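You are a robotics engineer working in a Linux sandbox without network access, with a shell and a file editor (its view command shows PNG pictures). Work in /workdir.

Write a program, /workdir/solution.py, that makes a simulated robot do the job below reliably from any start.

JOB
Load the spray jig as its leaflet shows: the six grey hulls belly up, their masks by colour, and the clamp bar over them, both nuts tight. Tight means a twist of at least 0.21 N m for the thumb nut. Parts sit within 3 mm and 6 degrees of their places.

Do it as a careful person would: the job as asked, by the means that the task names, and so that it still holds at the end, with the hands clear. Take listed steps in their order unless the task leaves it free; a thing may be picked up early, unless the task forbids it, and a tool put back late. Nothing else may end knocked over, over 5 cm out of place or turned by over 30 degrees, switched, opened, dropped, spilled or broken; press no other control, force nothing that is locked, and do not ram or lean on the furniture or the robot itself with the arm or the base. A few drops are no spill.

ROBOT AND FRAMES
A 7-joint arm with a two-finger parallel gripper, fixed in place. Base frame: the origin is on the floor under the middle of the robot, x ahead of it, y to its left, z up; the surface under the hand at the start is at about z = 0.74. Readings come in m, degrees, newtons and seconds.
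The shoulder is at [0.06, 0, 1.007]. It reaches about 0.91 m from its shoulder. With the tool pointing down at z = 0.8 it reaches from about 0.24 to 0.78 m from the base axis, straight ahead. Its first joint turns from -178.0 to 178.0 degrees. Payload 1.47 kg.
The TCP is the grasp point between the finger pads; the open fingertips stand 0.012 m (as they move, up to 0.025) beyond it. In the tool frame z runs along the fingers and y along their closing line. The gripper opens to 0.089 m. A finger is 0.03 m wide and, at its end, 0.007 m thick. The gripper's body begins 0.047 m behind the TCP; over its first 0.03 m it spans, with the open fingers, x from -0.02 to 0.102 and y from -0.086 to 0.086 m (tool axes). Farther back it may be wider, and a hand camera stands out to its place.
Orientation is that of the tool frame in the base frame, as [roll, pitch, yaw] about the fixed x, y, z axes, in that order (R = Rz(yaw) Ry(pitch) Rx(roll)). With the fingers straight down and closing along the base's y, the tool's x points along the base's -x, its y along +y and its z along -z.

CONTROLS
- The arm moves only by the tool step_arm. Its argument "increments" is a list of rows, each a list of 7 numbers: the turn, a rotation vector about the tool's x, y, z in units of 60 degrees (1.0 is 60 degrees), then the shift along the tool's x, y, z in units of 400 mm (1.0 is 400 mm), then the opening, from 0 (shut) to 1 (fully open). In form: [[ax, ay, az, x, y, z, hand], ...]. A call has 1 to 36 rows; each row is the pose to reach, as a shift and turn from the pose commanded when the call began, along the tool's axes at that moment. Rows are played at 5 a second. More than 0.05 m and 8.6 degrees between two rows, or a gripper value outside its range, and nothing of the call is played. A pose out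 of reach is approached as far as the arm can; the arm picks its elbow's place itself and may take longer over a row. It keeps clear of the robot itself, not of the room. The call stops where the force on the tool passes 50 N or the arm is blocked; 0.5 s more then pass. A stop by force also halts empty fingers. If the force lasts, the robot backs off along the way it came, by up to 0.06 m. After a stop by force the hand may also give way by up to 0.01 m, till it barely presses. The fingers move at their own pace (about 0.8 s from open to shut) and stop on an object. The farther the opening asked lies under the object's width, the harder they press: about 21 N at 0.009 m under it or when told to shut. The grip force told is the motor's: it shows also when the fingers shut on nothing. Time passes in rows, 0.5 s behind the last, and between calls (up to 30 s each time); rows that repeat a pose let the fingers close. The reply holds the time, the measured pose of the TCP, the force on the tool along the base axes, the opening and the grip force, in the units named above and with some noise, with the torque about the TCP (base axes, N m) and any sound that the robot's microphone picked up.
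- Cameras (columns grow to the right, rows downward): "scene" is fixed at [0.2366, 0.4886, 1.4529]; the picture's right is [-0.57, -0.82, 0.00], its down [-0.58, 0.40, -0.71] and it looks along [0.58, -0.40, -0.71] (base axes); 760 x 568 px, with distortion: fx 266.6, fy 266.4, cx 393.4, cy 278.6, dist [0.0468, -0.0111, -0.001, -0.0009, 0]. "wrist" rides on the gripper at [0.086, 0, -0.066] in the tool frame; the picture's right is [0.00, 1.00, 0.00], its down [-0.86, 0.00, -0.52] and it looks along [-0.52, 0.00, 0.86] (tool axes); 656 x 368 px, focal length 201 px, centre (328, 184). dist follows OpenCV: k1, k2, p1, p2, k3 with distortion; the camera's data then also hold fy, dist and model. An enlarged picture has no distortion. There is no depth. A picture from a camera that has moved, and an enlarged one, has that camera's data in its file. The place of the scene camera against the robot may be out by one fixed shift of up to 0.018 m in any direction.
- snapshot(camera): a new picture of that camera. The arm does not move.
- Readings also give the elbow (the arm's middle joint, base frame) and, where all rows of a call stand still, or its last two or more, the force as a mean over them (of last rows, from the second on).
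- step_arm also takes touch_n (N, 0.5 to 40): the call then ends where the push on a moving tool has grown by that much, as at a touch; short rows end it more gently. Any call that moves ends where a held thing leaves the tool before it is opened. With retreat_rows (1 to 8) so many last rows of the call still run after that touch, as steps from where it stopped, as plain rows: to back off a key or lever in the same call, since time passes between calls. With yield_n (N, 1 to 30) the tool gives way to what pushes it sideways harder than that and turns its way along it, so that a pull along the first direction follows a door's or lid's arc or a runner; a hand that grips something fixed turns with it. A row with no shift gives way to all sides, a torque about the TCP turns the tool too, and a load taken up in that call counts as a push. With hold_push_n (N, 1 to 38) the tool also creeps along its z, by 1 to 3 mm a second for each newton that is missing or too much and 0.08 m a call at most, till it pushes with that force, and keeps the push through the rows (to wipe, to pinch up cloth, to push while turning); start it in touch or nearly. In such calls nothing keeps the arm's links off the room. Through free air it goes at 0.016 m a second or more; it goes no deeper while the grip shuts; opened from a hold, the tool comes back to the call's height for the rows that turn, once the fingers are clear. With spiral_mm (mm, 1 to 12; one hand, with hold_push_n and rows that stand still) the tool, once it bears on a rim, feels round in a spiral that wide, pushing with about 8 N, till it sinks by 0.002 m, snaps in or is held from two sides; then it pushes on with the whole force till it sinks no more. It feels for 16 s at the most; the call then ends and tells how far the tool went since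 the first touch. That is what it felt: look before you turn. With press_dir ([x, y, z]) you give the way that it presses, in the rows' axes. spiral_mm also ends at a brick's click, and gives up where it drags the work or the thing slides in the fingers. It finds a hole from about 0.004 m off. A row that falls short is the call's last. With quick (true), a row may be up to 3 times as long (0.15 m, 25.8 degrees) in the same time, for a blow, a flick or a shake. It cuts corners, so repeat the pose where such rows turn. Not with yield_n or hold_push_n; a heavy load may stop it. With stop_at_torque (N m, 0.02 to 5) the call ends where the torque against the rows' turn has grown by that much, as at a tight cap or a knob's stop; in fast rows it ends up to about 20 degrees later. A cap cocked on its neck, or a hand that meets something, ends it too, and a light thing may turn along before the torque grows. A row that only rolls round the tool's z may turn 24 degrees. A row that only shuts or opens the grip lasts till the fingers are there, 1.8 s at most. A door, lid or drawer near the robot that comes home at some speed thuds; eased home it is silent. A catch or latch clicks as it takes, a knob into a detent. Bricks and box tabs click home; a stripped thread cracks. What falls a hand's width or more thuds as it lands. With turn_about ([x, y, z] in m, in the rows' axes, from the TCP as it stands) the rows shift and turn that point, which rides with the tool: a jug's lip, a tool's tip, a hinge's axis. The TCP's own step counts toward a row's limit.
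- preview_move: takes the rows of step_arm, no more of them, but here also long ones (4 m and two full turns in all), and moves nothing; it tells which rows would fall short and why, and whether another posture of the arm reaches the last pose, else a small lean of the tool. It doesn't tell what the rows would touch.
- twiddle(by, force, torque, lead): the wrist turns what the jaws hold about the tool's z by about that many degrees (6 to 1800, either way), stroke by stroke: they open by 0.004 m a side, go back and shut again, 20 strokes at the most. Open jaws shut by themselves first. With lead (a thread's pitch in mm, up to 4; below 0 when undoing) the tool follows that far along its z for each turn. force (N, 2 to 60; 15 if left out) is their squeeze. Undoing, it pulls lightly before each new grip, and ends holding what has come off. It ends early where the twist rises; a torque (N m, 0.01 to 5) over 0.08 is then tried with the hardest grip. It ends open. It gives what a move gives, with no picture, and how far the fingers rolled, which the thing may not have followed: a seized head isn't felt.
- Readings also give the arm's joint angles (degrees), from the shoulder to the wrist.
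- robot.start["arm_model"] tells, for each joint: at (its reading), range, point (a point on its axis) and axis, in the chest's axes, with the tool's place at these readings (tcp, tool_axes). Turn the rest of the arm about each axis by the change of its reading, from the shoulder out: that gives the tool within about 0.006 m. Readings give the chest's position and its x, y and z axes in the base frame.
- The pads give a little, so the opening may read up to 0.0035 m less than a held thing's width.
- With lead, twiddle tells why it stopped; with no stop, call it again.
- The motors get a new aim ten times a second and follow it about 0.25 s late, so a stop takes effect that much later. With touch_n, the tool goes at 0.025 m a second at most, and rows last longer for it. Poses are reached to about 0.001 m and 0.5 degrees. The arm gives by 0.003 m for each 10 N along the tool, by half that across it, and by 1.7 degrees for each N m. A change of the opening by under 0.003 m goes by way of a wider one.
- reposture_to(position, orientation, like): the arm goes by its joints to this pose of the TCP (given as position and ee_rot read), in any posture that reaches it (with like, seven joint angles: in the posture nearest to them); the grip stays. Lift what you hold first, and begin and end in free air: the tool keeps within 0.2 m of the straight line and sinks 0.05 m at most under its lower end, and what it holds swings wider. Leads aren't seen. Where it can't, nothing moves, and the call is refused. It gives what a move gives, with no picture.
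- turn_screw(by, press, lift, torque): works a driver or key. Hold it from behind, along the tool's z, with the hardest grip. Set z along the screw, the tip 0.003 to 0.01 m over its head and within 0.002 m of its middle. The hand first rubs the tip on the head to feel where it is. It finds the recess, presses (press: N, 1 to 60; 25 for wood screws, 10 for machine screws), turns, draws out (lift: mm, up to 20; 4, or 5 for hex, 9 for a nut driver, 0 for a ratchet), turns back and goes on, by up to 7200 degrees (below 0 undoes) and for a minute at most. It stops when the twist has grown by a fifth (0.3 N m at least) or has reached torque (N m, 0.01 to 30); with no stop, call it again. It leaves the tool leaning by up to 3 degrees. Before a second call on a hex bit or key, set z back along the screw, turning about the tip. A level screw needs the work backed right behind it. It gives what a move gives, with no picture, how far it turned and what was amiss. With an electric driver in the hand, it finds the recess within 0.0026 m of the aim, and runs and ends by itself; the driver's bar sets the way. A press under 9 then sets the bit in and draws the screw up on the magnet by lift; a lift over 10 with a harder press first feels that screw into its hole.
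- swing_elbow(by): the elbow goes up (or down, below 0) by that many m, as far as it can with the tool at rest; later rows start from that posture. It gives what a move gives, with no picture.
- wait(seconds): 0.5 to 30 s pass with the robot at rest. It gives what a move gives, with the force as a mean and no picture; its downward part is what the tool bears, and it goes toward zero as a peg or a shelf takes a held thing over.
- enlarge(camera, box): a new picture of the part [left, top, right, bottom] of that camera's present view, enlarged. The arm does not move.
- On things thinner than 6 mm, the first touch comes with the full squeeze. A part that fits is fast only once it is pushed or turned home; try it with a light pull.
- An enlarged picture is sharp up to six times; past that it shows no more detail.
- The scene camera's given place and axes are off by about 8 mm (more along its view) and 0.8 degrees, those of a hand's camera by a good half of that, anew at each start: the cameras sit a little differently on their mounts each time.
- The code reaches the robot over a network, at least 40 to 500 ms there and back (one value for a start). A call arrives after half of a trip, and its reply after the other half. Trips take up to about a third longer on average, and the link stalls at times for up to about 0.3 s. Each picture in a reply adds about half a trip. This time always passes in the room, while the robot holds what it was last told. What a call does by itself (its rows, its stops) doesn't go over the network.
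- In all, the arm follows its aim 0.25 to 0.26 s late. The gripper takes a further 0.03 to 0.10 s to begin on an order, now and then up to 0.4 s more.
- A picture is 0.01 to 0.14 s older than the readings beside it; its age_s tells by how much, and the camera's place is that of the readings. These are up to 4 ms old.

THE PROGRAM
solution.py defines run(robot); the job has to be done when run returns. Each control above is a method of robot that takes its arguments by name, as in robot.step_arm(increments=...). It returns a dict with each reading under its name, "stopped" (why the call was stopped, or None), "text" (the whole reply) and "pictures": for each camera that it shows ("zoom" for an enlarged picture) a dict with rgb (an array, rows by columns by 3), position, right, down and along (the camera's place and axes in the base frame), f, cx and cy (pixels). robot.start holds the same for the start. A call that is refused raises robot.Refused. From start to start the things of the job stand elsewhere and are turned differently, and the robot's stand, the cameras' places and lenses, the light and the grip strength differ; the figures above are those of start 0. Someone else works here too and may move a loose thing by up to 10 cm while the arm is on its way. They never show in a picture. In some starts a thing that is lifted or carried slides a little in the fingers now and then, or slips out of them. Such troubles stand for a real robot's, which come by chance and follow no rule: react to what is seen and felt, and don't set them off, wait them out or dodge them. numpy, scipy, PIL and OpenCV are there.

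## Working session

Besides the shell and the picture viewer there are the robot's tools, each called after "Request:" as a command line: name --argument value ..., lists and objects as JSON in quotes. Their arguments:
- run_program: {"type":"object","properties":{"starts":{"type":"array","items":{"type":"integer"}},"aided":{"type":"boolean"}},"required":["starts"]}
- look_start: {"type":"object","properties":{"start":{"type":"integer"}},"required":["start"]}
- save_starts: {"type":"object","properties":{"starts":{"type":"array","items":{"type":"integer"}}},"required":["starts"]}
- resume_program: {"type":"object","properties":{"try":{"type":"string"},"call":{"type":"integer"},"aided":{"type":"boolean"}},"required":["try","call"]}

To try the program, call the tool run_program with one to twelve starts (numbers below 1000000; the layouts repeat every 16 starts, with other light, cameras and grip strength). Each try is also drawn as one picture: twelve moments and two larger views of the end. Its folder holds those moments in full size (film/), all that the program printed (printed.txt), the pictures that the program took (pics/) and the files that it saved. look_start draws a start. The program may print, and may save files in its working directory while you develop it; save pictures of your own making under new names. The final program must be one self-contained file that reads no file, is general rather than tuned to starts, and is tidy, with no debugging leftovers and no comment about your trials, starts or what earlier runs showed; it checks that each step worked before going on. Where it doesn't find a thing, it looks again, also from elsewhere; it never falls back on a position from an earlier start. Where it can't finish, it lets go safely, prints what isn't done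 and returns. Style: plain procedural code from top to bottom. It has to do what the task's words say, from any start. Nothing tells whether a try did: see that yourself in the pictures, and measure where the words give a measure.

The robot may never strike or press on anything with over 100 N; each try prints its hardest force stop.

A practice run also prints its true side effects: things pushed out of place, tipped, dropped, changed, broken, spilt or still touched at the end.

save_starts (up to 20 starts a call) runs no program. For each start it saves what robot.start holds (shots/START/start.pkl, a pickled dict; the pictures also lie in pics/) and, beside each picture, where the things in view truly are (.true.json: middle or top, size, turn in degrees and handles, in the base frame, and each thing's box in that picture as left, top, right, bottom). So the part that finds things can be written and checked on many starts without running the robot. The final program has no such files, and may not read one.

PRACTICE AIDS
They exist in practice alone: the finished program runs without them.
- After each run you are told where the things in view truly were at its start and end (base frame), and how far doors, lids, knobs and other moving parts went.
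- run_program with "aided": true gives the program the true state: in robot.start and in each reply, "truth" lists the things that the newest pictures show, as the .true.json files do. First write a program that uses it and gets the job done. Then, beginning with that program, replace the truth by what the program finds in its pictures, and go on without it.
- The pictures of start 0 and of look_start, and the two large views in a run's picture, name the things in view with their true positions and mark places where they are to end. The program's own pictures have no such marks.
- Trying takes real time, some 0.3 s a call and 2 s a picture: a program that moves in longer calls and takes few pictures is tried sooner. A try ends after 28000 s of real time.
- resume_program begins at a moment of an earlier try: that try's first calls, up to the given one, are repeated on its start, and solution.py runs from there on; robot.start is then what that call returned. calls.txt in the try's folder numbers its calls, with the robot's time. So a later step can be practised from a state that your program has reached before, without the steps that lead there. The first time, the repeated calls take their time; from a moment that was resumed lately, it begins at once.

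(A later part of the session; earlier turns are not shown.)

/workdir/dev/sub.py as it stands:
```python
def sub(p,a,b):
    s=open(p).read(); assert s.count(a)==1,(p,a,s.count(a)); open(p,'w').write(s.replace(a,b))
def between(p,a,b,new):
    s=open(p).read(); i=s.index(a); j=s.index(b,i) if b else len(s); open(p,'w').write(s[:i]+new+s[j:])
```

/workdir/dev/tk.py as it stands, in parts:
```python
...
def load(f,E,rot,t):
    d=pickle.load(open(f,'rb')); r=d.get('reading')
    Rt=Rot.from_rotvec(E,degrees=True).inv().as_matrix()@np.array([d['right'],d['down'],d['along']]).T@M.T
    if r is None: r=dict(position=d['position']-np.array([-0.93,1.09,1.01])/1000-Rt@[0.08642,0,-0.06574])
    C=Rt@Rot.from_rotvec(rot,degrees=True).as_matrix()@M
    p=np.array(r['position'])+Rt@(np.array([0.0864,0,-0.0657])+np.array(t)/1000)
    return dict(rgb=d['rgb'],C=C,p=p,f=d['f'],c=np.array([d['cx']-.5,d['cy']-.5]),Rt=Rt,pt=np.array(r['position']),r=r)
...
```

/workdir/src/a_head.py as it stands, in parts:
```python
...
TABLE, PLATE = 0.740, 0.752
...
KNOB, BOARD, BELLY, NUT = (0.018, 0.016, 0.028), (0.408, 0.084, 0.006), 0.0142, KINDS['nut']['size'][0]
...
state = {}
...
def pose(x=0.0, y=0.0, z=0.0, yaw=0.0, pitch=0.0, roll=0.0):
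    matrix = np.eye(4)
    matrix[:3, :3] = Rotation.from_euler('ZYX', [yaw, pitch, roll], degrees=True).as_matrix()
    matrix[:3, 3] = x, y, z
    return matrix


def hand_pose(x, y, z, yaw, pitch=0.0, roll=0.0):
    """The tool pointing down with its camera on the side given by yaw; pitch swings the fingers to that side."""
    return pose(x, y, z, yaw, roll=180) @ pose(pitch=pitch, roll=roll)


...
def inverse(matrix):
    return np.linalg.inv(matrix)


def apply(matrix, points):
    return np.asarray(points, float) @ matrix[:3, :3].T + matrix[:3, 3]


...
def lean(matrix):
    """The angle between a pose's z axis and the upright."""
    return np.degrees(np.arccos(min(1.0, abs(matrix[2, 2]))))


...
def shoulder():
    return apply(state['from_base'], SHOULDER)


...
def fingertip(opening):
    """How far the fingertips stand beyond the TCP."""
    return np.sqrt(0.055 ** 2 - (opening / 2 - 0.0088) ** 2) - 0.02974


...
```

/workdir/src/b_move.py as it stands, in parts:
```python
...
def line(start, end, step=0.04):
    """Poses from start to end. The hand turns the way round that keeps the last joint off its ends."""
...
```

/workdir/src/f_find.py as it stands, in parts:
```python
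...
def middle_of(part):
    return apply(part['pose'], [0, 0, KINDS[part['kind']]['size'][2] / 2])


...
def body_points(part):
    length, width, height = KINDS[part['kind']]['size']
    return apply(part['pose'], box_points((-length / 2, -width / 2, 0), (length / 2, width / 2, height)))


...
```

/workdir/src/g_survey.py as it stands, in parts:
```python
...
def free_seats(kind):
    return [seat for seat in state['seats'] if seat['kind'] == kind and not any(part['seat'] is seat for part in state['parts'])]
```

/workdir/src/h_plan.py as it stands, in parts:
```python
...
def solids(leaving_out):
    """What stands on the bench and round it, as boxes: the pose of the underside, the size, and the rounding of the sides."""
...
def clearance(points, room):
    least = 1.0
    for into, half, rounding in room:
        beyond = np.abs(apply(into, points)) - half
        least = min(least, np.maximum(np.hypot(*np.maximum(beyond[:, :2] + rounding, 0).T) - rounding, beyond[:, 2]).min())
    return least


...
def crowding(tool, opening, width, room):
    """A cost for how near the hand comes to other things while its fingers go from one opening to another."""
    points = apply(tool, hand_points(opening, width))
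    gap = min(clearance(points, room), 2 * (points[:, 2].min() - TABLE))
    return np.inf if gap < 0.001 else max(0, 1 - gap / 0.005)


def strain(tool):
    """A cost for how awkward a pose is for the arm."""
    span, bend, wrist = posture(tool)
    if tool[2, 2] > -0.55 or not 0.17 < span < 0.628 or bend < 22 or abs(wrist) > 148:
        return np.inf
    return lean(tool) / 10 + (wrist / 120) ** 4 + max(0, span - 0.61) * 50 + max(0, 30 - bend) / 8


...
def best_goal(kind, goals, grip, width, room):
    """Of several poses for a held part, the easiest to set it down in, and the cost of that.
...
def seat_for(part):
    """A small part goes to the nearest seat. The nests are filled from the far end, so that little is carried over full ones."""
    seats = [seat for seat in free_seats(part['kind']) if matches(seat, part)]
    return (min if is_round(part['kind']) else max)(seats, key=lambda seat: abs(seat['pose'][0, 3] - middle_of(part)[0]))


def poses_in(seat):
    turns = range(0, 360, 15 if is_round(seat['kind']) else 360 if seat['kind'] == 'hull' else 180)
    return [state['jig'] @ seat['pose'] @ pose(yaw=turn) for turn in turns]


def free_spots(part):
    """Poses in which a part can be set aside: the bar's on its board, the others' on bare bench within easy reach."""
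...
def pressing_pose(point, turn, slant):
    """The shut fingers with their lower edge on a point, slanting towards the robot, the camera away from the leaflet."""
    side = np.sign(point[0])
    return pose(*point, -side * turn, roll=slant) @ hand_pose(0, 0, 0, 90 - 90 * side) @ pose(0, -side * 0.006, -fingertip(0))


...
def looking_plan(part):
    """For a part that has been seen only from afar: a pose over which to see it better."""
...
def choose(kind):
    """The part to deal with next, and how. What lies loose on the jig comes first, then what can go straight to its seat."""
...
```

View /workdir/v.png

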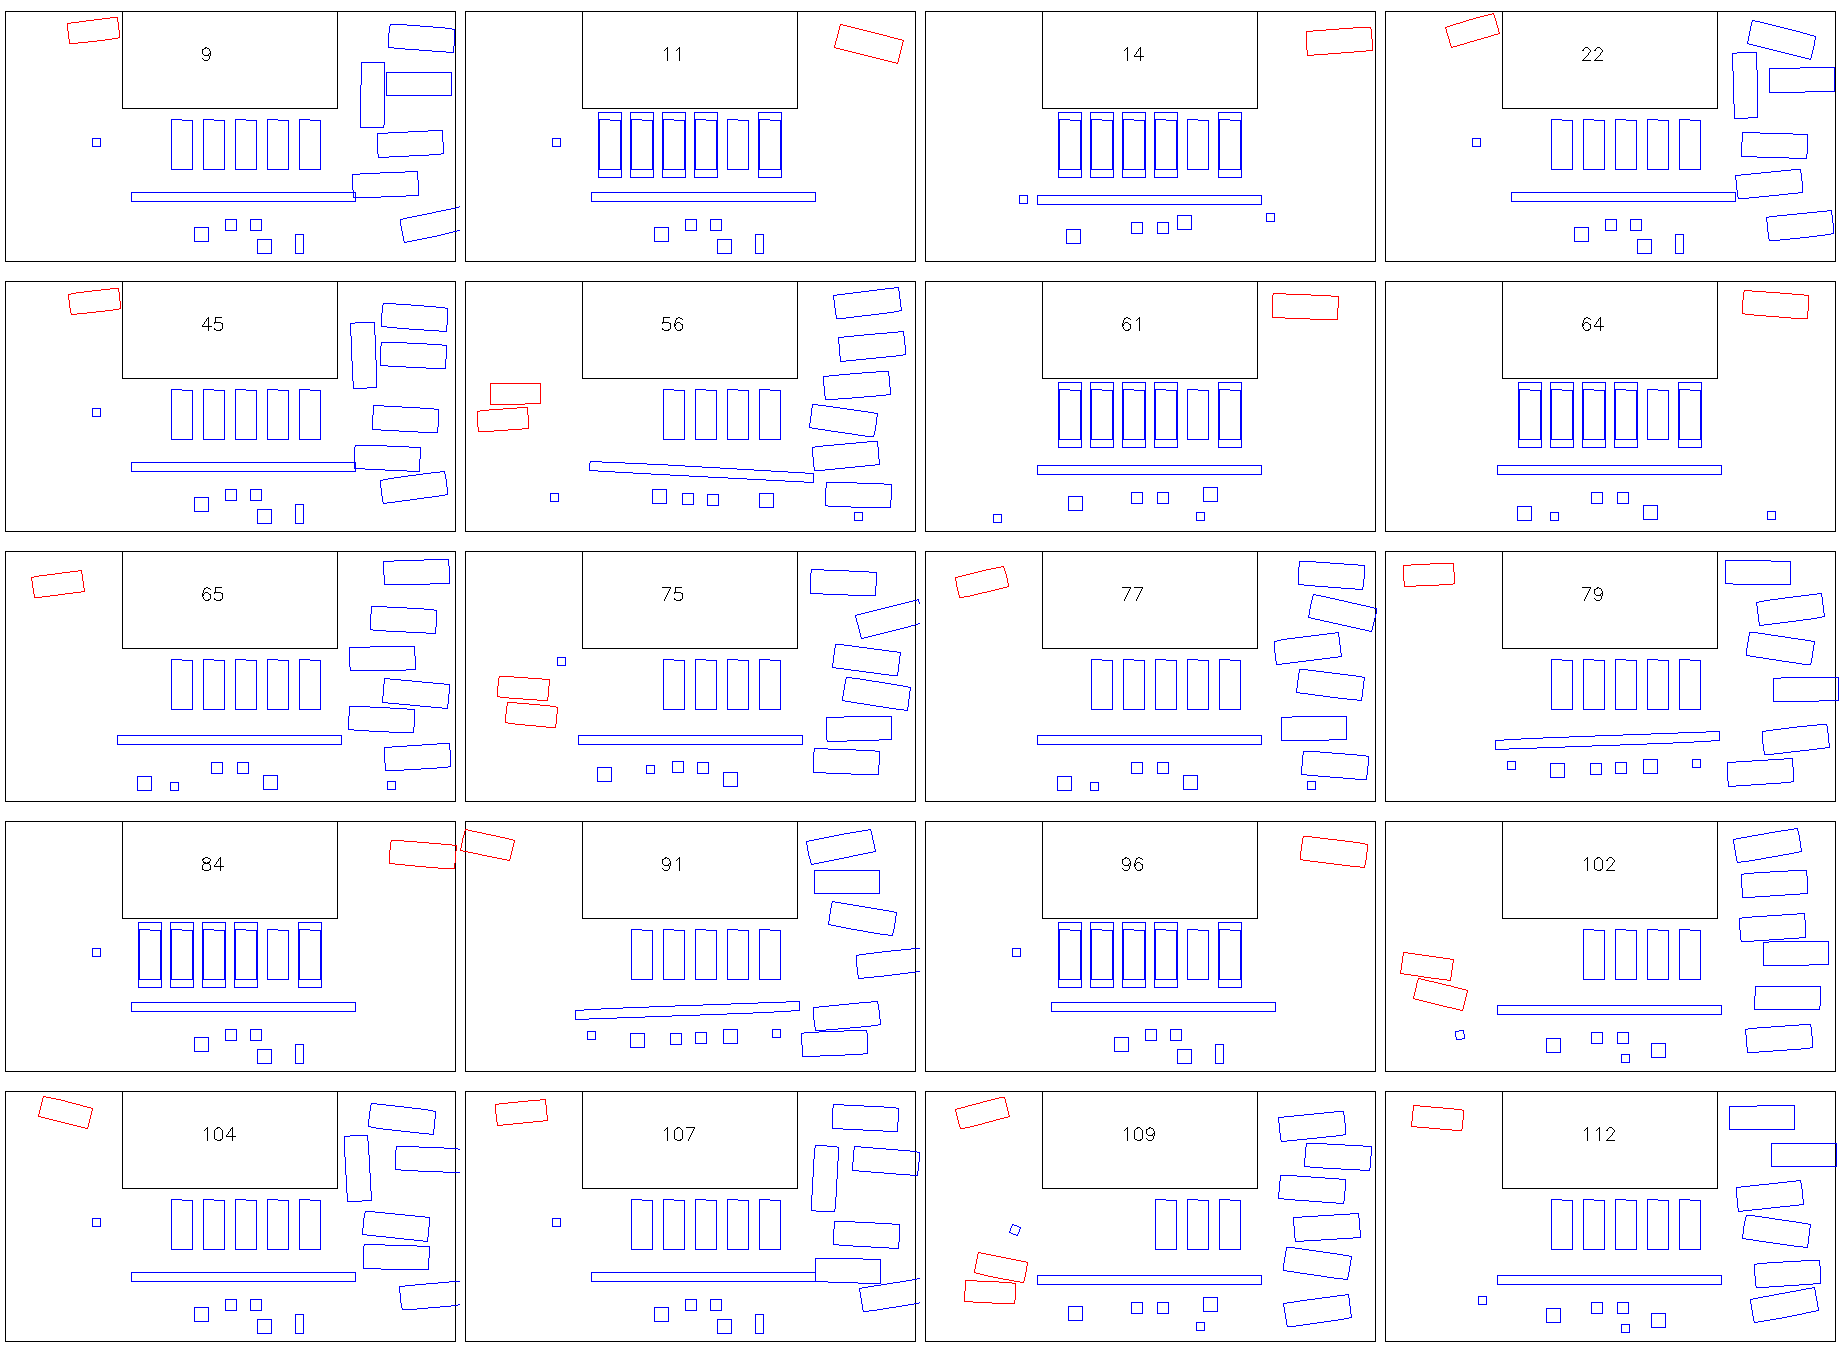

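```bash
cd /workdir; cat > /tmp/e.py <<'E'
exec(open('/workdir/dev/sub.py').read())
between('src/h_plan.py','def pressing_pose(','def looking_plan(','''def pressing_pose(point, turn, slant):
    """The shut fingers with their lower edge on a point, slanting towards the robot, the camera away from the leaflet."""
    side = np.sign(point[0])
    edge = pose(0, -side * np.sign(slant) * 0.006, -fingertip(0))
    return pose(*point, -side * turn, roll=slant) @ hand_pose(0, 0, 0, 90 - 90 * side) @ edge


def clear_pulls(part, room):
    """The shifts by which a part can slide to an open place beside the jig, each with a cost."""
    points, middle, pulls = body_points(part), middle_of(part), []
    needed = min(0.008, clearance(points, room) - 0.001)
    for x, y in product((0.30, 0.33, 0.36, 0.39), (-0.18, -0.12, -0.06, 0, 0.06, 0.12)):
        pull = np.array([np.sign(middle[0]) * x, y, middle[2]]) - middle
        gap, distance = clearance(points + pull, room), np.linalg.norm((middle + pull - shoulder())[:2])
        swept = np.vstack([points + share * pull for share in np.linspace(0.05, 1, 12)])
        if np.linalg.norm(pull) > 0.04 and gap > 0.008 and clearance(swept, room) > needed:
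            pulls.append((100 * max(0, distance - 0.61) + 5 * np.linalg.norm(pull) + 200 * max(0, 0.02 - gap), pull))
    return pulls


def dragging_plan(part):
    """For a part on the bench that is too far off or too hemmed in to be gripped: the poses between which the fingers draw it."""
    if part['kind'] not in ('hull', 'mask') or body_points(part)[:, 2].min() > TABLE + 0.004 or lean(part['pose']) > 5:
        return None
    room, plans = solids(part), []
    pulls = clear_pulls(part, room)
    spots = [(0, 0, KNOB[2])] if part['kind'] == 'mask' else [(along, 0, BELLY) for along in (0, -0.02, 0.02)]
    for spot, turn, slant in product(spots, range(-10, 41, 10), (0, 10, 20, 30, 35, 40, 45, 50, 55)):
        point = apply(part['pose'], spot)
        tool = pressing_pose(point, turn, slant)
        cost = strain(tool) + 100 * abs(spot[0]) + 3 * (slant == 0)
        if cost < np.inf and crowding(tool, 0.0, 0.0, room) < 0.5:
            for (effort, pull), last in product(pulls, {min(slant, 15), min(slant, 1)}):
                end = pressing_pose(point + pull, turn, last)
                plans.append((cost + effort + strain(end) + 3 * (last < 10), {'tool': tool, 'opening': 0.0, 'end': end, 'pull': pull}))
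    for cost, plan in sorted(plans, key=lambda plan: plan[0]):
        if cost < np.inf and all(crowding(at, 0.0, 0.0, room) < 0.5 for at in line(plan['tool'], plan['end'])):
            return plan
    return None


''')
E
cp -r src /tmp/src_before_drag; python /tmp/e.py; cat > dev/t30.py <<'E'
exec(open('/workdir/dev/h.py').read())
for f in sorted(glob.glob('/workdir/dev/fail_%s_*.pkl'%sys.argv[1]),key=lambda f:int(f.split('_')[-1][:-4])):
    d=pickle.load(open(f,'rb')); state.clear(); state.update(d['state']); kind=d['kind']
    due=[p for p in state['parts'] if p['kind']==kind and p['seat'] is None]
    far=max(np.linalg.norm((middle_of(p)-shoulder())[:2]) for p in due); row=[]; worst=0
    try:
        for _ in range(8):
            if not free_seats(kind): break
            t1=time.time(); part,way,plan=choose(kind); worst=max(worst,time.time()-t1); T=plan['tool']; tag=part['kind'][0]
            if way is dragging_plan: part['pose']=pose(*plan['pull'])@part['pose']; row.append('%sDRAG%d>%d(%d)'%(tag,lean(T),lean(plan['end']),1000*np.linalg.norm(plan['pull']))); continue
            if way is looking_plan: part['measured']=True; row.append(tag+'LOOK'); continue
            grip=inverse(T)@plan['pose']; seat=seat_for(part) if way is seating_plan else None
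            c,part['pose']=best_goal(part['kind'],poses_in(seat) if seat else free_spots(part),grip,plan['width'],solids(part)); part['seat']=seat
            row.append(tag+('' if seat else 'ASIDE'))
    except Trouble as e: row.append('FAIL')
    print(f.split('_')[-1][:-4],'%.2f %.1fs'%(far,worst),*row,end=' | ',flush=True)
E
timeout 550 python dev/t30.py 1
```

```text
9 0.75 1.3s hDRAG20>15(178) h | 11 0.84 1.4s mDRAG54>15(263) m | 14 0.85 0.0s FAIL | 22 0.61 2.6s hDRAG55>0(112) h | 36 0.89 0.0s FAIL | 41 0.89 0.0s FAIL | 42 0.86 0.0s FAIL | 44 0.87 0.0s FAIL | 45 0.84 0.0s FAIL | 51 0.86 0.0s FAIL | 56 0.53 5.3s hDRAG9>9(53) h h | 58 0.86 0.0s FAIL | 61 0.84 1.4s mDRAG54>15(336) m | 64 0.85 0.0s FAIL | 65 0.84 1.1s hDRAG55>15(265) h | 68 0.87 0.0s FAIL | 72 0.90 0.0s FAIL | 75 0.63 5.5s hDRAG9>9(61) h h | 77 0.84 1.1s hDRAG50>15(265) h | 79 0.85 1.0s hDRAG45>15(280) h | 84 0.85 0.0s FAIL | 87 0.88 0.0s FAIL | 91 0.76 1.5s hDRAG19>14(160) h | 96 0.85 0.0s FAIL | 101 0.92 0.0s FAIL | 102 0.54 4.4s hDRAG9>9(65) h h | 104 0.85 1.1s hDRAG45>15(347) h | 107 0.65 2.7s hDRAG20>15(107) h | 109 0.61 5.6s hDRAG30>15(83) h hASIDE h hDRAG9>9(106) h | 112 0.85 1.1s hDRAG50>15(334) h | 114 0.88 0.0s FAIL | 119 0.85 1.1s hDRAG50>15(323) h | 125 0.89 0.0s FAIL | 130 0.87 0.0s FAIL | 137 0.84 1.6s mDRAG54>15(276) m | 146 0.67 6.8s hDRAG9>9(66) h h hDRAG9>9(95) hASIDE h | 
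```

```bash
cd /workdir; ls; ls src dev runs | head -120; cat dev/build.sh; wc -l src/*
```

```text
__pycache__
allstarts.txt
dev
m_scene.png
m_wrist.png
pics
runs
shots
solution.py
src
src_v1
start0
v.png
v1.png
v2.png
dev:
base.py
build.sh
cal1.py
drops.py
e1.py
e2.py
e3.py
fail_1_101.pkl
fail_1_102.pkl
fail_1_104.pkl
fail_1_107.pkl
fail_1_109.pkl
fail_1_11.pkl
fail_1_112.pkl
fail_1_114.pkl
fail_1_119.pkl
fail_1_125.pkl
fail_1_130.pkl
fail_1_137.pkl
fail_1_14.pkl
fail_1_146.pkl
fail_1_22.pkl
fail_1_36.pkl
fail_1_41.pkl
fail_1_42.pkl
fail_1_44.pkl
fail_1_45.pkl
fail_1_51.pkl
fail_1_56.pkl
fail_1_58.pkl
fail_1_61.pkl
fail_1_64.pkl
fail_1_65.pkl
fail_1_68.pkl
fail_1_72.pkl
fail_1_75.pkl
fail_1_77.pkl
fail_1_79.pkl
fail_1_84.pkl
fail_1_87.pkl
fail_1_9.pkl
fail_1_91.pkl
fail_1_96.pkl
g1.py
g2.py
g3.py
g4.py
g5.py
grips.py
h.py
hooks.py
lay.py
lg.sh
lib.py
mont.py
nutexp.py
phase.py
phase2.py
post.py
sub.py
summ.py
surveys.pkl
t1.py
t10.py
t11.py
t12.py
t13.py
t14.py
t2.py
t20.py
t21.py
t21_1.txt
t22.py
t23.py
t24.py
t25.py
t26.py
t27.py
t28.py
t29.py
t3.py
t30.py
t4.py
t5.py
t6.py
t7.py
t8.py
t9.py
tk.py
vv.py
w1.py
w2.py
w3.py

runs:
002_start1
003_start1
004_start1
005_start1
006_start0
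006_start1000
006_start11
006_start13
006_start17
006_start2
006_start3
006_start33
006_start5
006_start54321
006_start6
006_start8
007_start1
008_start1
009_start1
010_start1
010_start4
010_start7
010_start9
011_start100
#!/bin/bash
# build.sh [dev [extra python line]]
cd /workdir
cat src/*.py > solution.py
if [ "$1" = dev ]; then cat dev/hooks.py >> solution.py; echo "$2" >> solution.py; fi
python -m py_compile solution.py && wc -l solution.py
  162 src/a_head.py
  112 src/b_move.py
   94 src/c_shapes.py
  123 src/d_see.py
   95 src/e_jig.py
  171 src/f_find.py
  154 src/g_survey.py
  209 src/h_plan.py
  207 src/i_handle.py
   99 src/j_run.py
 1426 total
```

```bash
cd /workdir; cat src/a_head.py src/b_move.py src/c_shapes.py
```

```text
"""Loads the spray jig: hulls, masks, spacer sleeves, clamp bar, washers and thumb nuts, in the leaflet's order.

All work is done in the jig's frame: x along the jig, y towards its leaflet, z up from the floor.
Lengths are in metres and angles in degrees. A pose is a 4 x 4 matrix.
"""
from functools import lru_cache, partial
from itertools import permutations, product

import cv2
import numpy as np
from scipy.optimize import least_squares
from scipy.spatial.transform import Rotation

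# The arm and its hand camera.
SHOULDER = np.array([0.06, 0.0, 1.007])
UPPER_ARM, FOREARM, WRIST_OFFSET, TOOL_LENGTH = 0.2977, 0.3512, 0.076, 0.2468
FULL_OPENING, FELL_SHORT = 0.0887, 'the arm fell short'
PICTURE = np.array([656, 368])
FAINT_EDGE = 0.14
CAMERA_MOUNT = np.array([[0, -0.85585, -0.51718, 0.0864], [1, 0, 0, 0], [0, -0.51718, 0.85585, -0.0657], [0, 0, 0, 1]])

# The bench and the jig.
TABLE, PLATE = 0.740, 0.752
NESTS = (-0.160, -0.096, -0.032, 0.032, 0.096, 0.160)
STUDS = (-0.212, 0.212)
LABEL_X, LABEL_Y = 0.204, -0.0566
LEAFLET_FOOT, LEAFLET_SLOPE = 0.072, 61

# How things look: size, height of the top face, height at which they lie, colours, and the least share of edges to be seen.
KINDS = {
    'bar': {'size': (0.448, 0.018, 0.008), 'face': 0.008, 'floor': 0.754, 'colours': ('blue',), 'least': 0.45},
    'mask': {'size': (0.130, 0.0465, 0.010), 'face': 0.010, 'floor': TABLE, 'colours': ('green', 'brown', 'black'), 'least': 0.5},
    'hull': {'size': (0.100, 0.041, 0.018), 'face': 0.016, 'floor': TABLE, 'colours': ('grey',), 'least': 0.42},
    'nut': {'size': (0.028, 0.028, 0.012), 'face': 0.012, 'floor': 0.743, 'colours': ('brass',), 'least': 0.33},
    'sleeve': {'size': (0.016, 0.016, 0.037), 'face': 0.037, 'floor': 0.742, 'colours': ('cream',), 'least': 0.33},
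    'washer': {'size': (0.022, 0.022, 0.004), 'face': 0.004, 'floor': 0.750, 'colours': ('grey',), 'least': 0.47},
}
KNOB, BOARD, BELLY, NUT = (0.018, 0.016, 0.028), (0.408, 0.084, 0.006), 0.0142, KINDS['nut']['size'][0]

# The leaflet's steps: where the parts go, their turn and height there, how far above that they meet the jig,
# the gap at which they may be let go, the height on the part at which it is gripped, and how the hand may be pitched to it.
STEPS = {
    'hull': {'places': NESTS, 'yaw': 90, 'seat': PLATE, 'rim': 0.005, 'gap': 0.002, 'grip': 0.010, 'pitches': (-20, 30)},
    'mask': {'places': NESTS, 'yaw': 90, 'seat': 0.761, 'rim': 0.010, 'gap': 0.0025, 'grip': 0.018, 'pitches': (-20, 50)},
    'sleeve': {'places': STUDS, 'yaw': 0, 'seat': PLATE, 'rim': 0.058, 'gap': 0.005, 'grip': 0.025, 'pitches': (-50, 50)},
    'bar': {'places': (0.0,), 'yaw': 0, 'seat': 0.789, 'rim': 0.021, 'gap': 0.005, 'grip': 0.002, 'pitches': (0, 0)},
    'washer': {'places': STUDS, 'yaw': 0, 'seat': 0.797, 'rim': 0.013, 'gap': 0.005, 'grip': 0.0045, 'pitches': (-20, 20)},
    'nut': {'places': STUDS, 'yaw': 0, 'seat': 0.801, 'rim': 0.009, 'gap': 0.0085, 'grip': 0.008, 'pitches': (0, 0)},
}

# Ways of working: the least height of what the hand carries, how far above a part it stops to look,
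# and how much it opens to let go.
CARRY, HOVER, RELEASE = 0.822, 0.045, 0.007

# Half of the wrist's stroke on a nut, the number of strokes that tighten it, and the twists in N m
# of which it must then withstand one: the lesser ones are for a grip that slips.
HALF_STROKE, HARD_STROKES, TWISTS = 132, 5, (0.29, 0.28, 0.27, 0.26, 0.25, 0.24, 0.23, 0.23)

state = {}


class Trouble(Exception):
    """A step that cannot be finished."""


# ---------------------------------------------------------------- geometry

def wrap(angle):
    return (angle + 180) % 360 - 180


def pose(x=0.0, y=0.0, z=0.0, yaw=0.0, pitch=0.0, roll=0.0):
    matrix = np.eye(4)
    matrix[:3, :3] = Rotation.from_euler('ZYX', [yaw, pitch, roll], degrees=True).as_matrix()
    matrix[:3, 3] = x, y, z
    return matrix


def hand_pose(x, y, z, yaw, pitch=0.0, roll=0.0):
    """The tool pointing down with its camera on the side given by yaw; pitch swings the fingers to that side."""
    return pose(x, y, z, yaw, roll=180) @ pose(pitch=pitch, roll=roll)


def twist(vector):
    """The pose made of a shift and a rotation vector in radians."""
    matrix = np.eye(4)
    matrix[:3, :3] = cv2.Rodrigues(np.array(vector[3:], float))[0]
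    matrix[:3, 3] = vector[:3]
    return matrix


def untwist(matrix):
    return np.r_[matrix[:3, 3], Rotation.from_matrix(matrix[:3, :3]).as_rotvec()]


def inverse(matrix):
    return np.linalg.inv(matrix)


def apply(matrix, points):
    return np.asarray(points, float) @ matrix[:3, :3].T + matrix[:3, 3]


def raised(matrix, height):
    return pose(z=height) @ matrix


def moved_to(matrix, x, y, z):
    result = matrix.copy()
    result[:3, 3] = x, y, z
    return result


def difference(a, b):
    """The distance and the angle between two poses."""
    step = untwist(inverse(a) @ b)
    return np.linalg.norm(step[:3]), np.degrees(np.linalg.norm(step[3:]))


def heading(matrix):
    return np.degrees(np.arctan2(matrix[1, 0], matrix[0, 0]))


def lean(matrix):
    """The angle between a pose's z axis and the upright."""
    return np.degrees(np.arccos(min(1.0, abs(matrix[2, 2]))))


def hand_yaw(tool):
    return np.degrees(np.arctan2(tool[1, 1], tool[0, 1])) + 90


def shoulder():
    return apply(state['from_base'], SHOULDER)


def bearing(point):
    """The direction in which the shoulder sees a point."""
    return np.degrees(np.arctan2(point[1] - shoulder()[1], point[0] - shoulder()[0]))


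def fingertip(opening):
    """How far the fingertips stand beyond the TCP."""
    return np.sqrt(0.055 ** 2 - (opening / 2 - 0.0088) ** 2) - 0.02974


def posture(tool):
    """With the elbow up: the wrist's distance from the shoulder, the wrist's bend and the last joint's angle."""
    along = tool[:3, 2]
    flange = tool[:3, 3] - TOOL_LENGTH * along - shoulder()
    forearm = np.r_[flange[:2], 0.0]
    for _ in range(6):
        across = forearm - (forearm @ along) * along
        across /= np.linalg.norm(across) + 1e-9
        wrist = flange - WRIST_OFFSET * across
        span, level = np.linalg.norm(wrist), np.linalg.norm(wrist[:2])
        corner = np.arccos(np.clip((span ** 2 + FOREARM ** 2 - UPPER_ARM ** 2) / (2 * span * FOREARM), -1, 1))
        slope = np.arctan2(wrist[2], level) - corner - np.radians(12.75)
        forearm = np.r_[np.cos(slope) * wrist[:2] / level, np.sin(slope)]
    return span, np.degrees(np.arccos(forearm @ along)), -np.degrees(np.arctan2(across @ tool[:3, 1], across @ tool[:3, 0]))


# ---------------------------------------------------------------- moving

def note(reply):
    state['reply'] = reply
    roll, pitch, yaw = reply['ee_rot']
    state['tool'] = state['from_base'] @ pose(*reply['position'], yaw, pitch, roll)
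    return reply


def play(robot, poses, opening=None, **options):
    """Runs the tool through the poses. Returns why it stopped early, or None."""
    if opening is not None:
        state['opening'] = opening
    hand = float(np.clip(state['opening'] / FULL_OPENING, 0, 1))
    for first in range(0, len(poses), 36):
        batch = poses[first:first + 36]
        steps = [untwist(inverse(state['aim']) @ target) for target in batch]
        rows = [[*(np.degrees(step[3:]) / 60).tolist(), *(step[:3] / 0.4).tolist(), hand] for step in steps]
        stopped = note(robot.step_arm(increments=rows, **options))['stopped']
        distance, angle = difference(batch[-1], state['tool'])
        if stopped or distance > 0.008 or angle > 3:
            state['aim'] = state['tool']
            return stopped or FELL_SHORT
        # The commanded pose is not reported, so its estimate leans on the readings, the more the longer the move.
        trust = min(0.7, 0.2 + 2 * np.linalg.norm(steps[-1][:3]))
        error = untwist(inverse(batch[-1]) @ state['tool'])
        state['aim'] = batch[-1] @ twist(error * np.repeat([trust, 0.25], 3))
    return None


def line(start, end, step=0.04):
    """Poses from start to end. The hand turns the way round that keeps the last joint off its ends."""
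    yaws = [bearing(at[:3, 3]) + wrap(hand_yaw(at) - bearing(at[:3, 3])) for at in (start, end)]
    swing = wrap(bearing(end[:3, 3]) - bearing(start[:3, 3])) - bearing(end[:3, 3]) + bearing(start[:3, 3])
    turn = yaws[1] - yaws[0] + swing
    if abs(wrap(turn)) < 5:
        turn = wrap(turn)
    tilt = pose(yaw=-yaws[0]) @ start
    change = untwist(inverse(tilt) @ pose(yaw=-yaws[1]) @ end)[3:]
    shift = end[:3, 3] - start[:3, 3]
    count = int(max(1, np.ceil(np.linalg.norm(shift) / step), np.ceil((abs(turn) + np.degrees(np.linalg.norm(change))) / 8.2)))
    return [moved_to(pose(yaw=yaws[0] + turn * share) @ tilt @ twist([0, 0, 0, *change * share]), *start[:3, 3] + shift * share)
            for share in np.arange(1, count + 1) / count]


def move(robot, *targets, opening=None, step=0.04):
    """A move through free air. Upright stretches are taken slowly. An arm that lags behind gets a second chance."""
    poses = [state['aim']]
    for target in targets:
        distance, angle = difference(poses[-1], target)
        if distance > 0.002 or angle > 1 or target is targets[-1]:
            upright = np.linalg.norm(target[:2, 3] - poses[-1][:2, 3]) < 0.005
            poses += line(poses[-1], target, min(step, 0.025) if upright else step)
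    stopped = play(robot, poses[1:] + poses[-1:], opening)
    if stopped == FELL_SHORT:
        reached = np.argmin([np.dot(difference(at, state['tool']), (1, 0.005)) for at in poses])
        stopped = play(robot, line(state['aim'], poses[reached], 0.01) + poses[reached:])
    if stopped:
        raise Trouble('a move was cut short: ' + stopped)


def settle(robot, target, length=0.0):
    """Feels its way to a nearby pose and nudges the tool till both ends of a thing of that length stand true."""
    if feel(robot, target, 5):
        if difference(state['tool'], target)[0] > 0.0035:
            raise Trouble('something is in the way of the hand')
        target = moved_to(target, *target[:2, 3], state['tool'][2, 3])
    for _ in range(4):
        shift, turn = (state['tool'] - target)[:3, 3], untwist(state['tool'] @ inverse(target))[5]
        if np.linalg.norm(shift) + abs(turn) * length / 2 < 0.0008 + length / 1500:
            break
        nudged = moved_to(twist([0, 0, 0, 0, 0, -0.7 * turn]) @ state['aim'], *state['aim'][:3, 3] - 0.7 * shift)
        play(robot, line(state['aim'], nudged))


def feel(robot, target, force):
    """A slow move that ends at a touch. Returns whether it did."""
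    return play(robot, line(state['aim'], target, 0.005), touch_n=force) is not None


def set_fingers(robot, opening):
    play(robot, [state['aim']], opening)
    return state['reply']['width']


def hang(tool):
    """How far the fingers, and what they hold, reach below the TCP."""
    held = state['held']
    return 0.03 if held is None else tool[2, 3] - body_points({**held, 'pose': tool @ held['grip']})[:, 2].min()


def travel(robot, target, opening=None):
    """Goes up, along the bench with the hand upright, and out to the target. A target close by is reached directly.
    Small parts go slowly and in front of the jig, so that they cannot fall between its nests."""
    way, held = [state['aim'], target], state['held']
    small = held is not None and is_round(held['kind'])
    distance, angle = difference(*way)
    if distance > 0.05 or angle > 20:
        lane = -0.12 if small else -0.05 if held is None or held['kind'] == 'bar' else 0.0
        way[1:1] = [hand_pose(np.clip(end[0, 3], -0.36, 0.36), lane, end[2, 3], hand_yaw(end)) for end in way]
        height = CARRY + max(hang(tool) for tool in way)
        way = [raised(tool, max(0, height - tool[2, 3])) for tool in way] + [target]
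    move(robot, *way, opening=opening, step=0.025 if small else 0.04)


def change_frame(origin):
    """Makes the given pose of the jig the origin of all further work."""
    for name in ('from_base', 'aim', 'tool'):
        state[name] = inverse(origin) @ state[name]
    state['jig'] = np.eye(4)


# ---------------------------------------------------------------- shapes
# A shape is an array of points on edges: place, direction, and the normals of the two faces that meet there.
# Shapes are written in millimetres, with the origin in the middle of the part's underside.

UP, NONE = np.array([0.0, 0.0, 1.0]), np.zeros(3)


def edge(start, end, face=UP, other=NONE, spacing=2.0):
    start, end = np.array(start, float), np.array(end, float)
    length = np.linalg.norm(end - start)
    count = max(1, round(length / spacing))
    return np.array([[(start + (end - start) * (k + 0.5) / count) / 1000, (end - start) / length, face, other] for k in range(count)])


def rectangle(length, width, z, spacing=2.0):
    corners = np.array([[1, -1], [1, 1], [-1, 1], [-1, -1]]) * [length / 2, width / 2]
    return np.vstack([edge([*start, z], [*end, z], spacing=spacing) for start, end in zip(corners, np.roll(corners, -1, axis=0))])


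def outward(angle, slope=0.0):
    return pose(yaw=angle, pitch=-slope)[:3, 0]


def ring(radius, z, x=0.0, slopes=(90, 90)):
    """A level circle. The slopes are those of its faces' normals: 0 outward, 90 up, 180 inward."""
    return np.array([[(radius * outward(angle) + [x, 0, z]) / 1000, outward(angle + 90), *(outward(angle, slope) for slope in slopes)]
                     for angle in range(0, 360, 9)])


def tube(radius, height, bevel, bore, lead):
    """A bevelled cylinder with a chamfered bore, with lines down its side of which two show as its outline."""
    edges = []
    for z, side in ((0, -1), (height, 1)):
        edges += [ring(radius, z - side * bevel, slopes=(0, 45 * side)), ring(radius - bevel, z, slopes=(45 * side, 90 * side)),
                  ring(bore + lead, z, slopes=(90 * side, 90 * side)), ring(bore, z - side * lead, slopes=(135 * side, 135 * side))]
    return np.vstack(edges + [edge(radius * outward(angle) + UP, radius * outward(angle) + (height - 1) * UP, outward(angle - 5), outward(angle + 5), 1.5)
                              for angle in range(0, 360, 10)])


def hull_shape():
    """Belly up, with the sloping plate towards +x: two screw holes, the belly's ends, the tracks and the fenders."""
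    edges = [ring(2.4, 14.2, x) for x in (-42.5, 26)] + [edge((x, -13, 14.2), (x, 13, 14.2)) for x in (-45, 41.5)]
    for side in (-1, 1):
        for y in (14.6 * side, 20.1 * side):
            track = [(-47, y, 11.5), (-33, y, 18), (34, y, 18), (46, y, 11.5)]
            edges += [edge(start, end, spacing=4) for start, end in zip(track, track[1:])]
        edges.append(edge((-48, 20.5 * side, 3), (48, 20.5 * side, 3), np.array([0, side, 0]), spacing=4))
    return np.vstack(edges)


def placed(shape, at):
    return shape @ at[:3, :3].T + [at[:3, 3], NONE, NONE, NONE]


def showing(shape, eye):
    """Which edges can be seen from a point: creases with a face turned to it, and the outline of a round side."""
    first, second = np.einsum('nfk,nk->fn', shape[:, 2:], eye - shape[:, 0]) > 0
    return np.where(np.isclose((shape[:, 2] * shape[:, 3]).sum(axis=1), np.cos(np.radians(10))), first != second, first | second)


def hand_boxes(opening):
    """The hand as boxes in the tool's frame, each given by two corners: fingers first, then body and camera."""
    half, tip = opening / 2, fingertip(opening)
    finger = [[(-0.015, half, tip - 0.018), (0.015, half + 0.007, tip)],
              [(-0.015, half, tip - 0.034), (0.015, half + 0.014, tip - 0.018)],
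              [(-0.018, half, tip - 0.057), (0.018, half + 0.023, tip - 0.034)],
              [(-0.018, half, tip - 0.072), (0.018, half + 0.040, tip - 0.057)]]
    links = 0.048 + 0.43 * opening
    body = [[(-0.020, -links, -0.075), (0.020, links, -0.047)], [(-0.028, -0.052, -0.09), (0.028, 0.052, -0.05)],
            [(-0.056, -0.018, -0.125), (0, 0.018, -0.085)], [(-0.047, -0.047, -0.3), (0.047, 0.047, -0.09)],
            [(0, -0.015, -0.1), (0.107, 0.015, -0.058)]]
    return np.sort(np.vstack([finger, np.array(finger) * [1, -1, 1], body]), axis=1)


def box_points(low, high):
    """Points on the faces of a box."""
    axes = [np.linspace(start, end, int(np.clip((end - start) / 0.008 + 2, 3, 14))) for start, end in zip(low, high)]
    points = np.stack(np.meshgrid(*axes), axis=-1).reshape(-1, 3)
    return points[np.any(np.isclose(points, low) | np.isclose(points, high), axis=1)]


LEAFLET = pose(0, LEAFLET_FOOT, TABLE, roll=LEAFLET_SLOPE)
FALLEN = pose(x=-0.0185, z=0.008, pitch=90)
SHAPES = {
    'label': rectangle(37.2, 18.6, 0, spacing=1),
    'hull': hull_shape(),
    'mask': np.vstack([rectangle(130, 46.5, 10), ring(2.5, 10, -59), ring(2.5, 10, 59), rectangle(17.5, 15.5, 28)]),
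    'sleeve': tube(8, 36.9, 0.4, 3.45, 0.6),
    'bar': np.vstack([rectangle(448, 18, 8, spacing=4), ring(4, 8, -212), ring(4, 8, 212)]),
    'washer': tube(10.95, 4, 0.4, 3.45, 0.6),
    'nut': np.vstack([tube(13.7, 11.8, 0.56, 3.3, 1.0), ring(10.95, 11.9)]),
}
```

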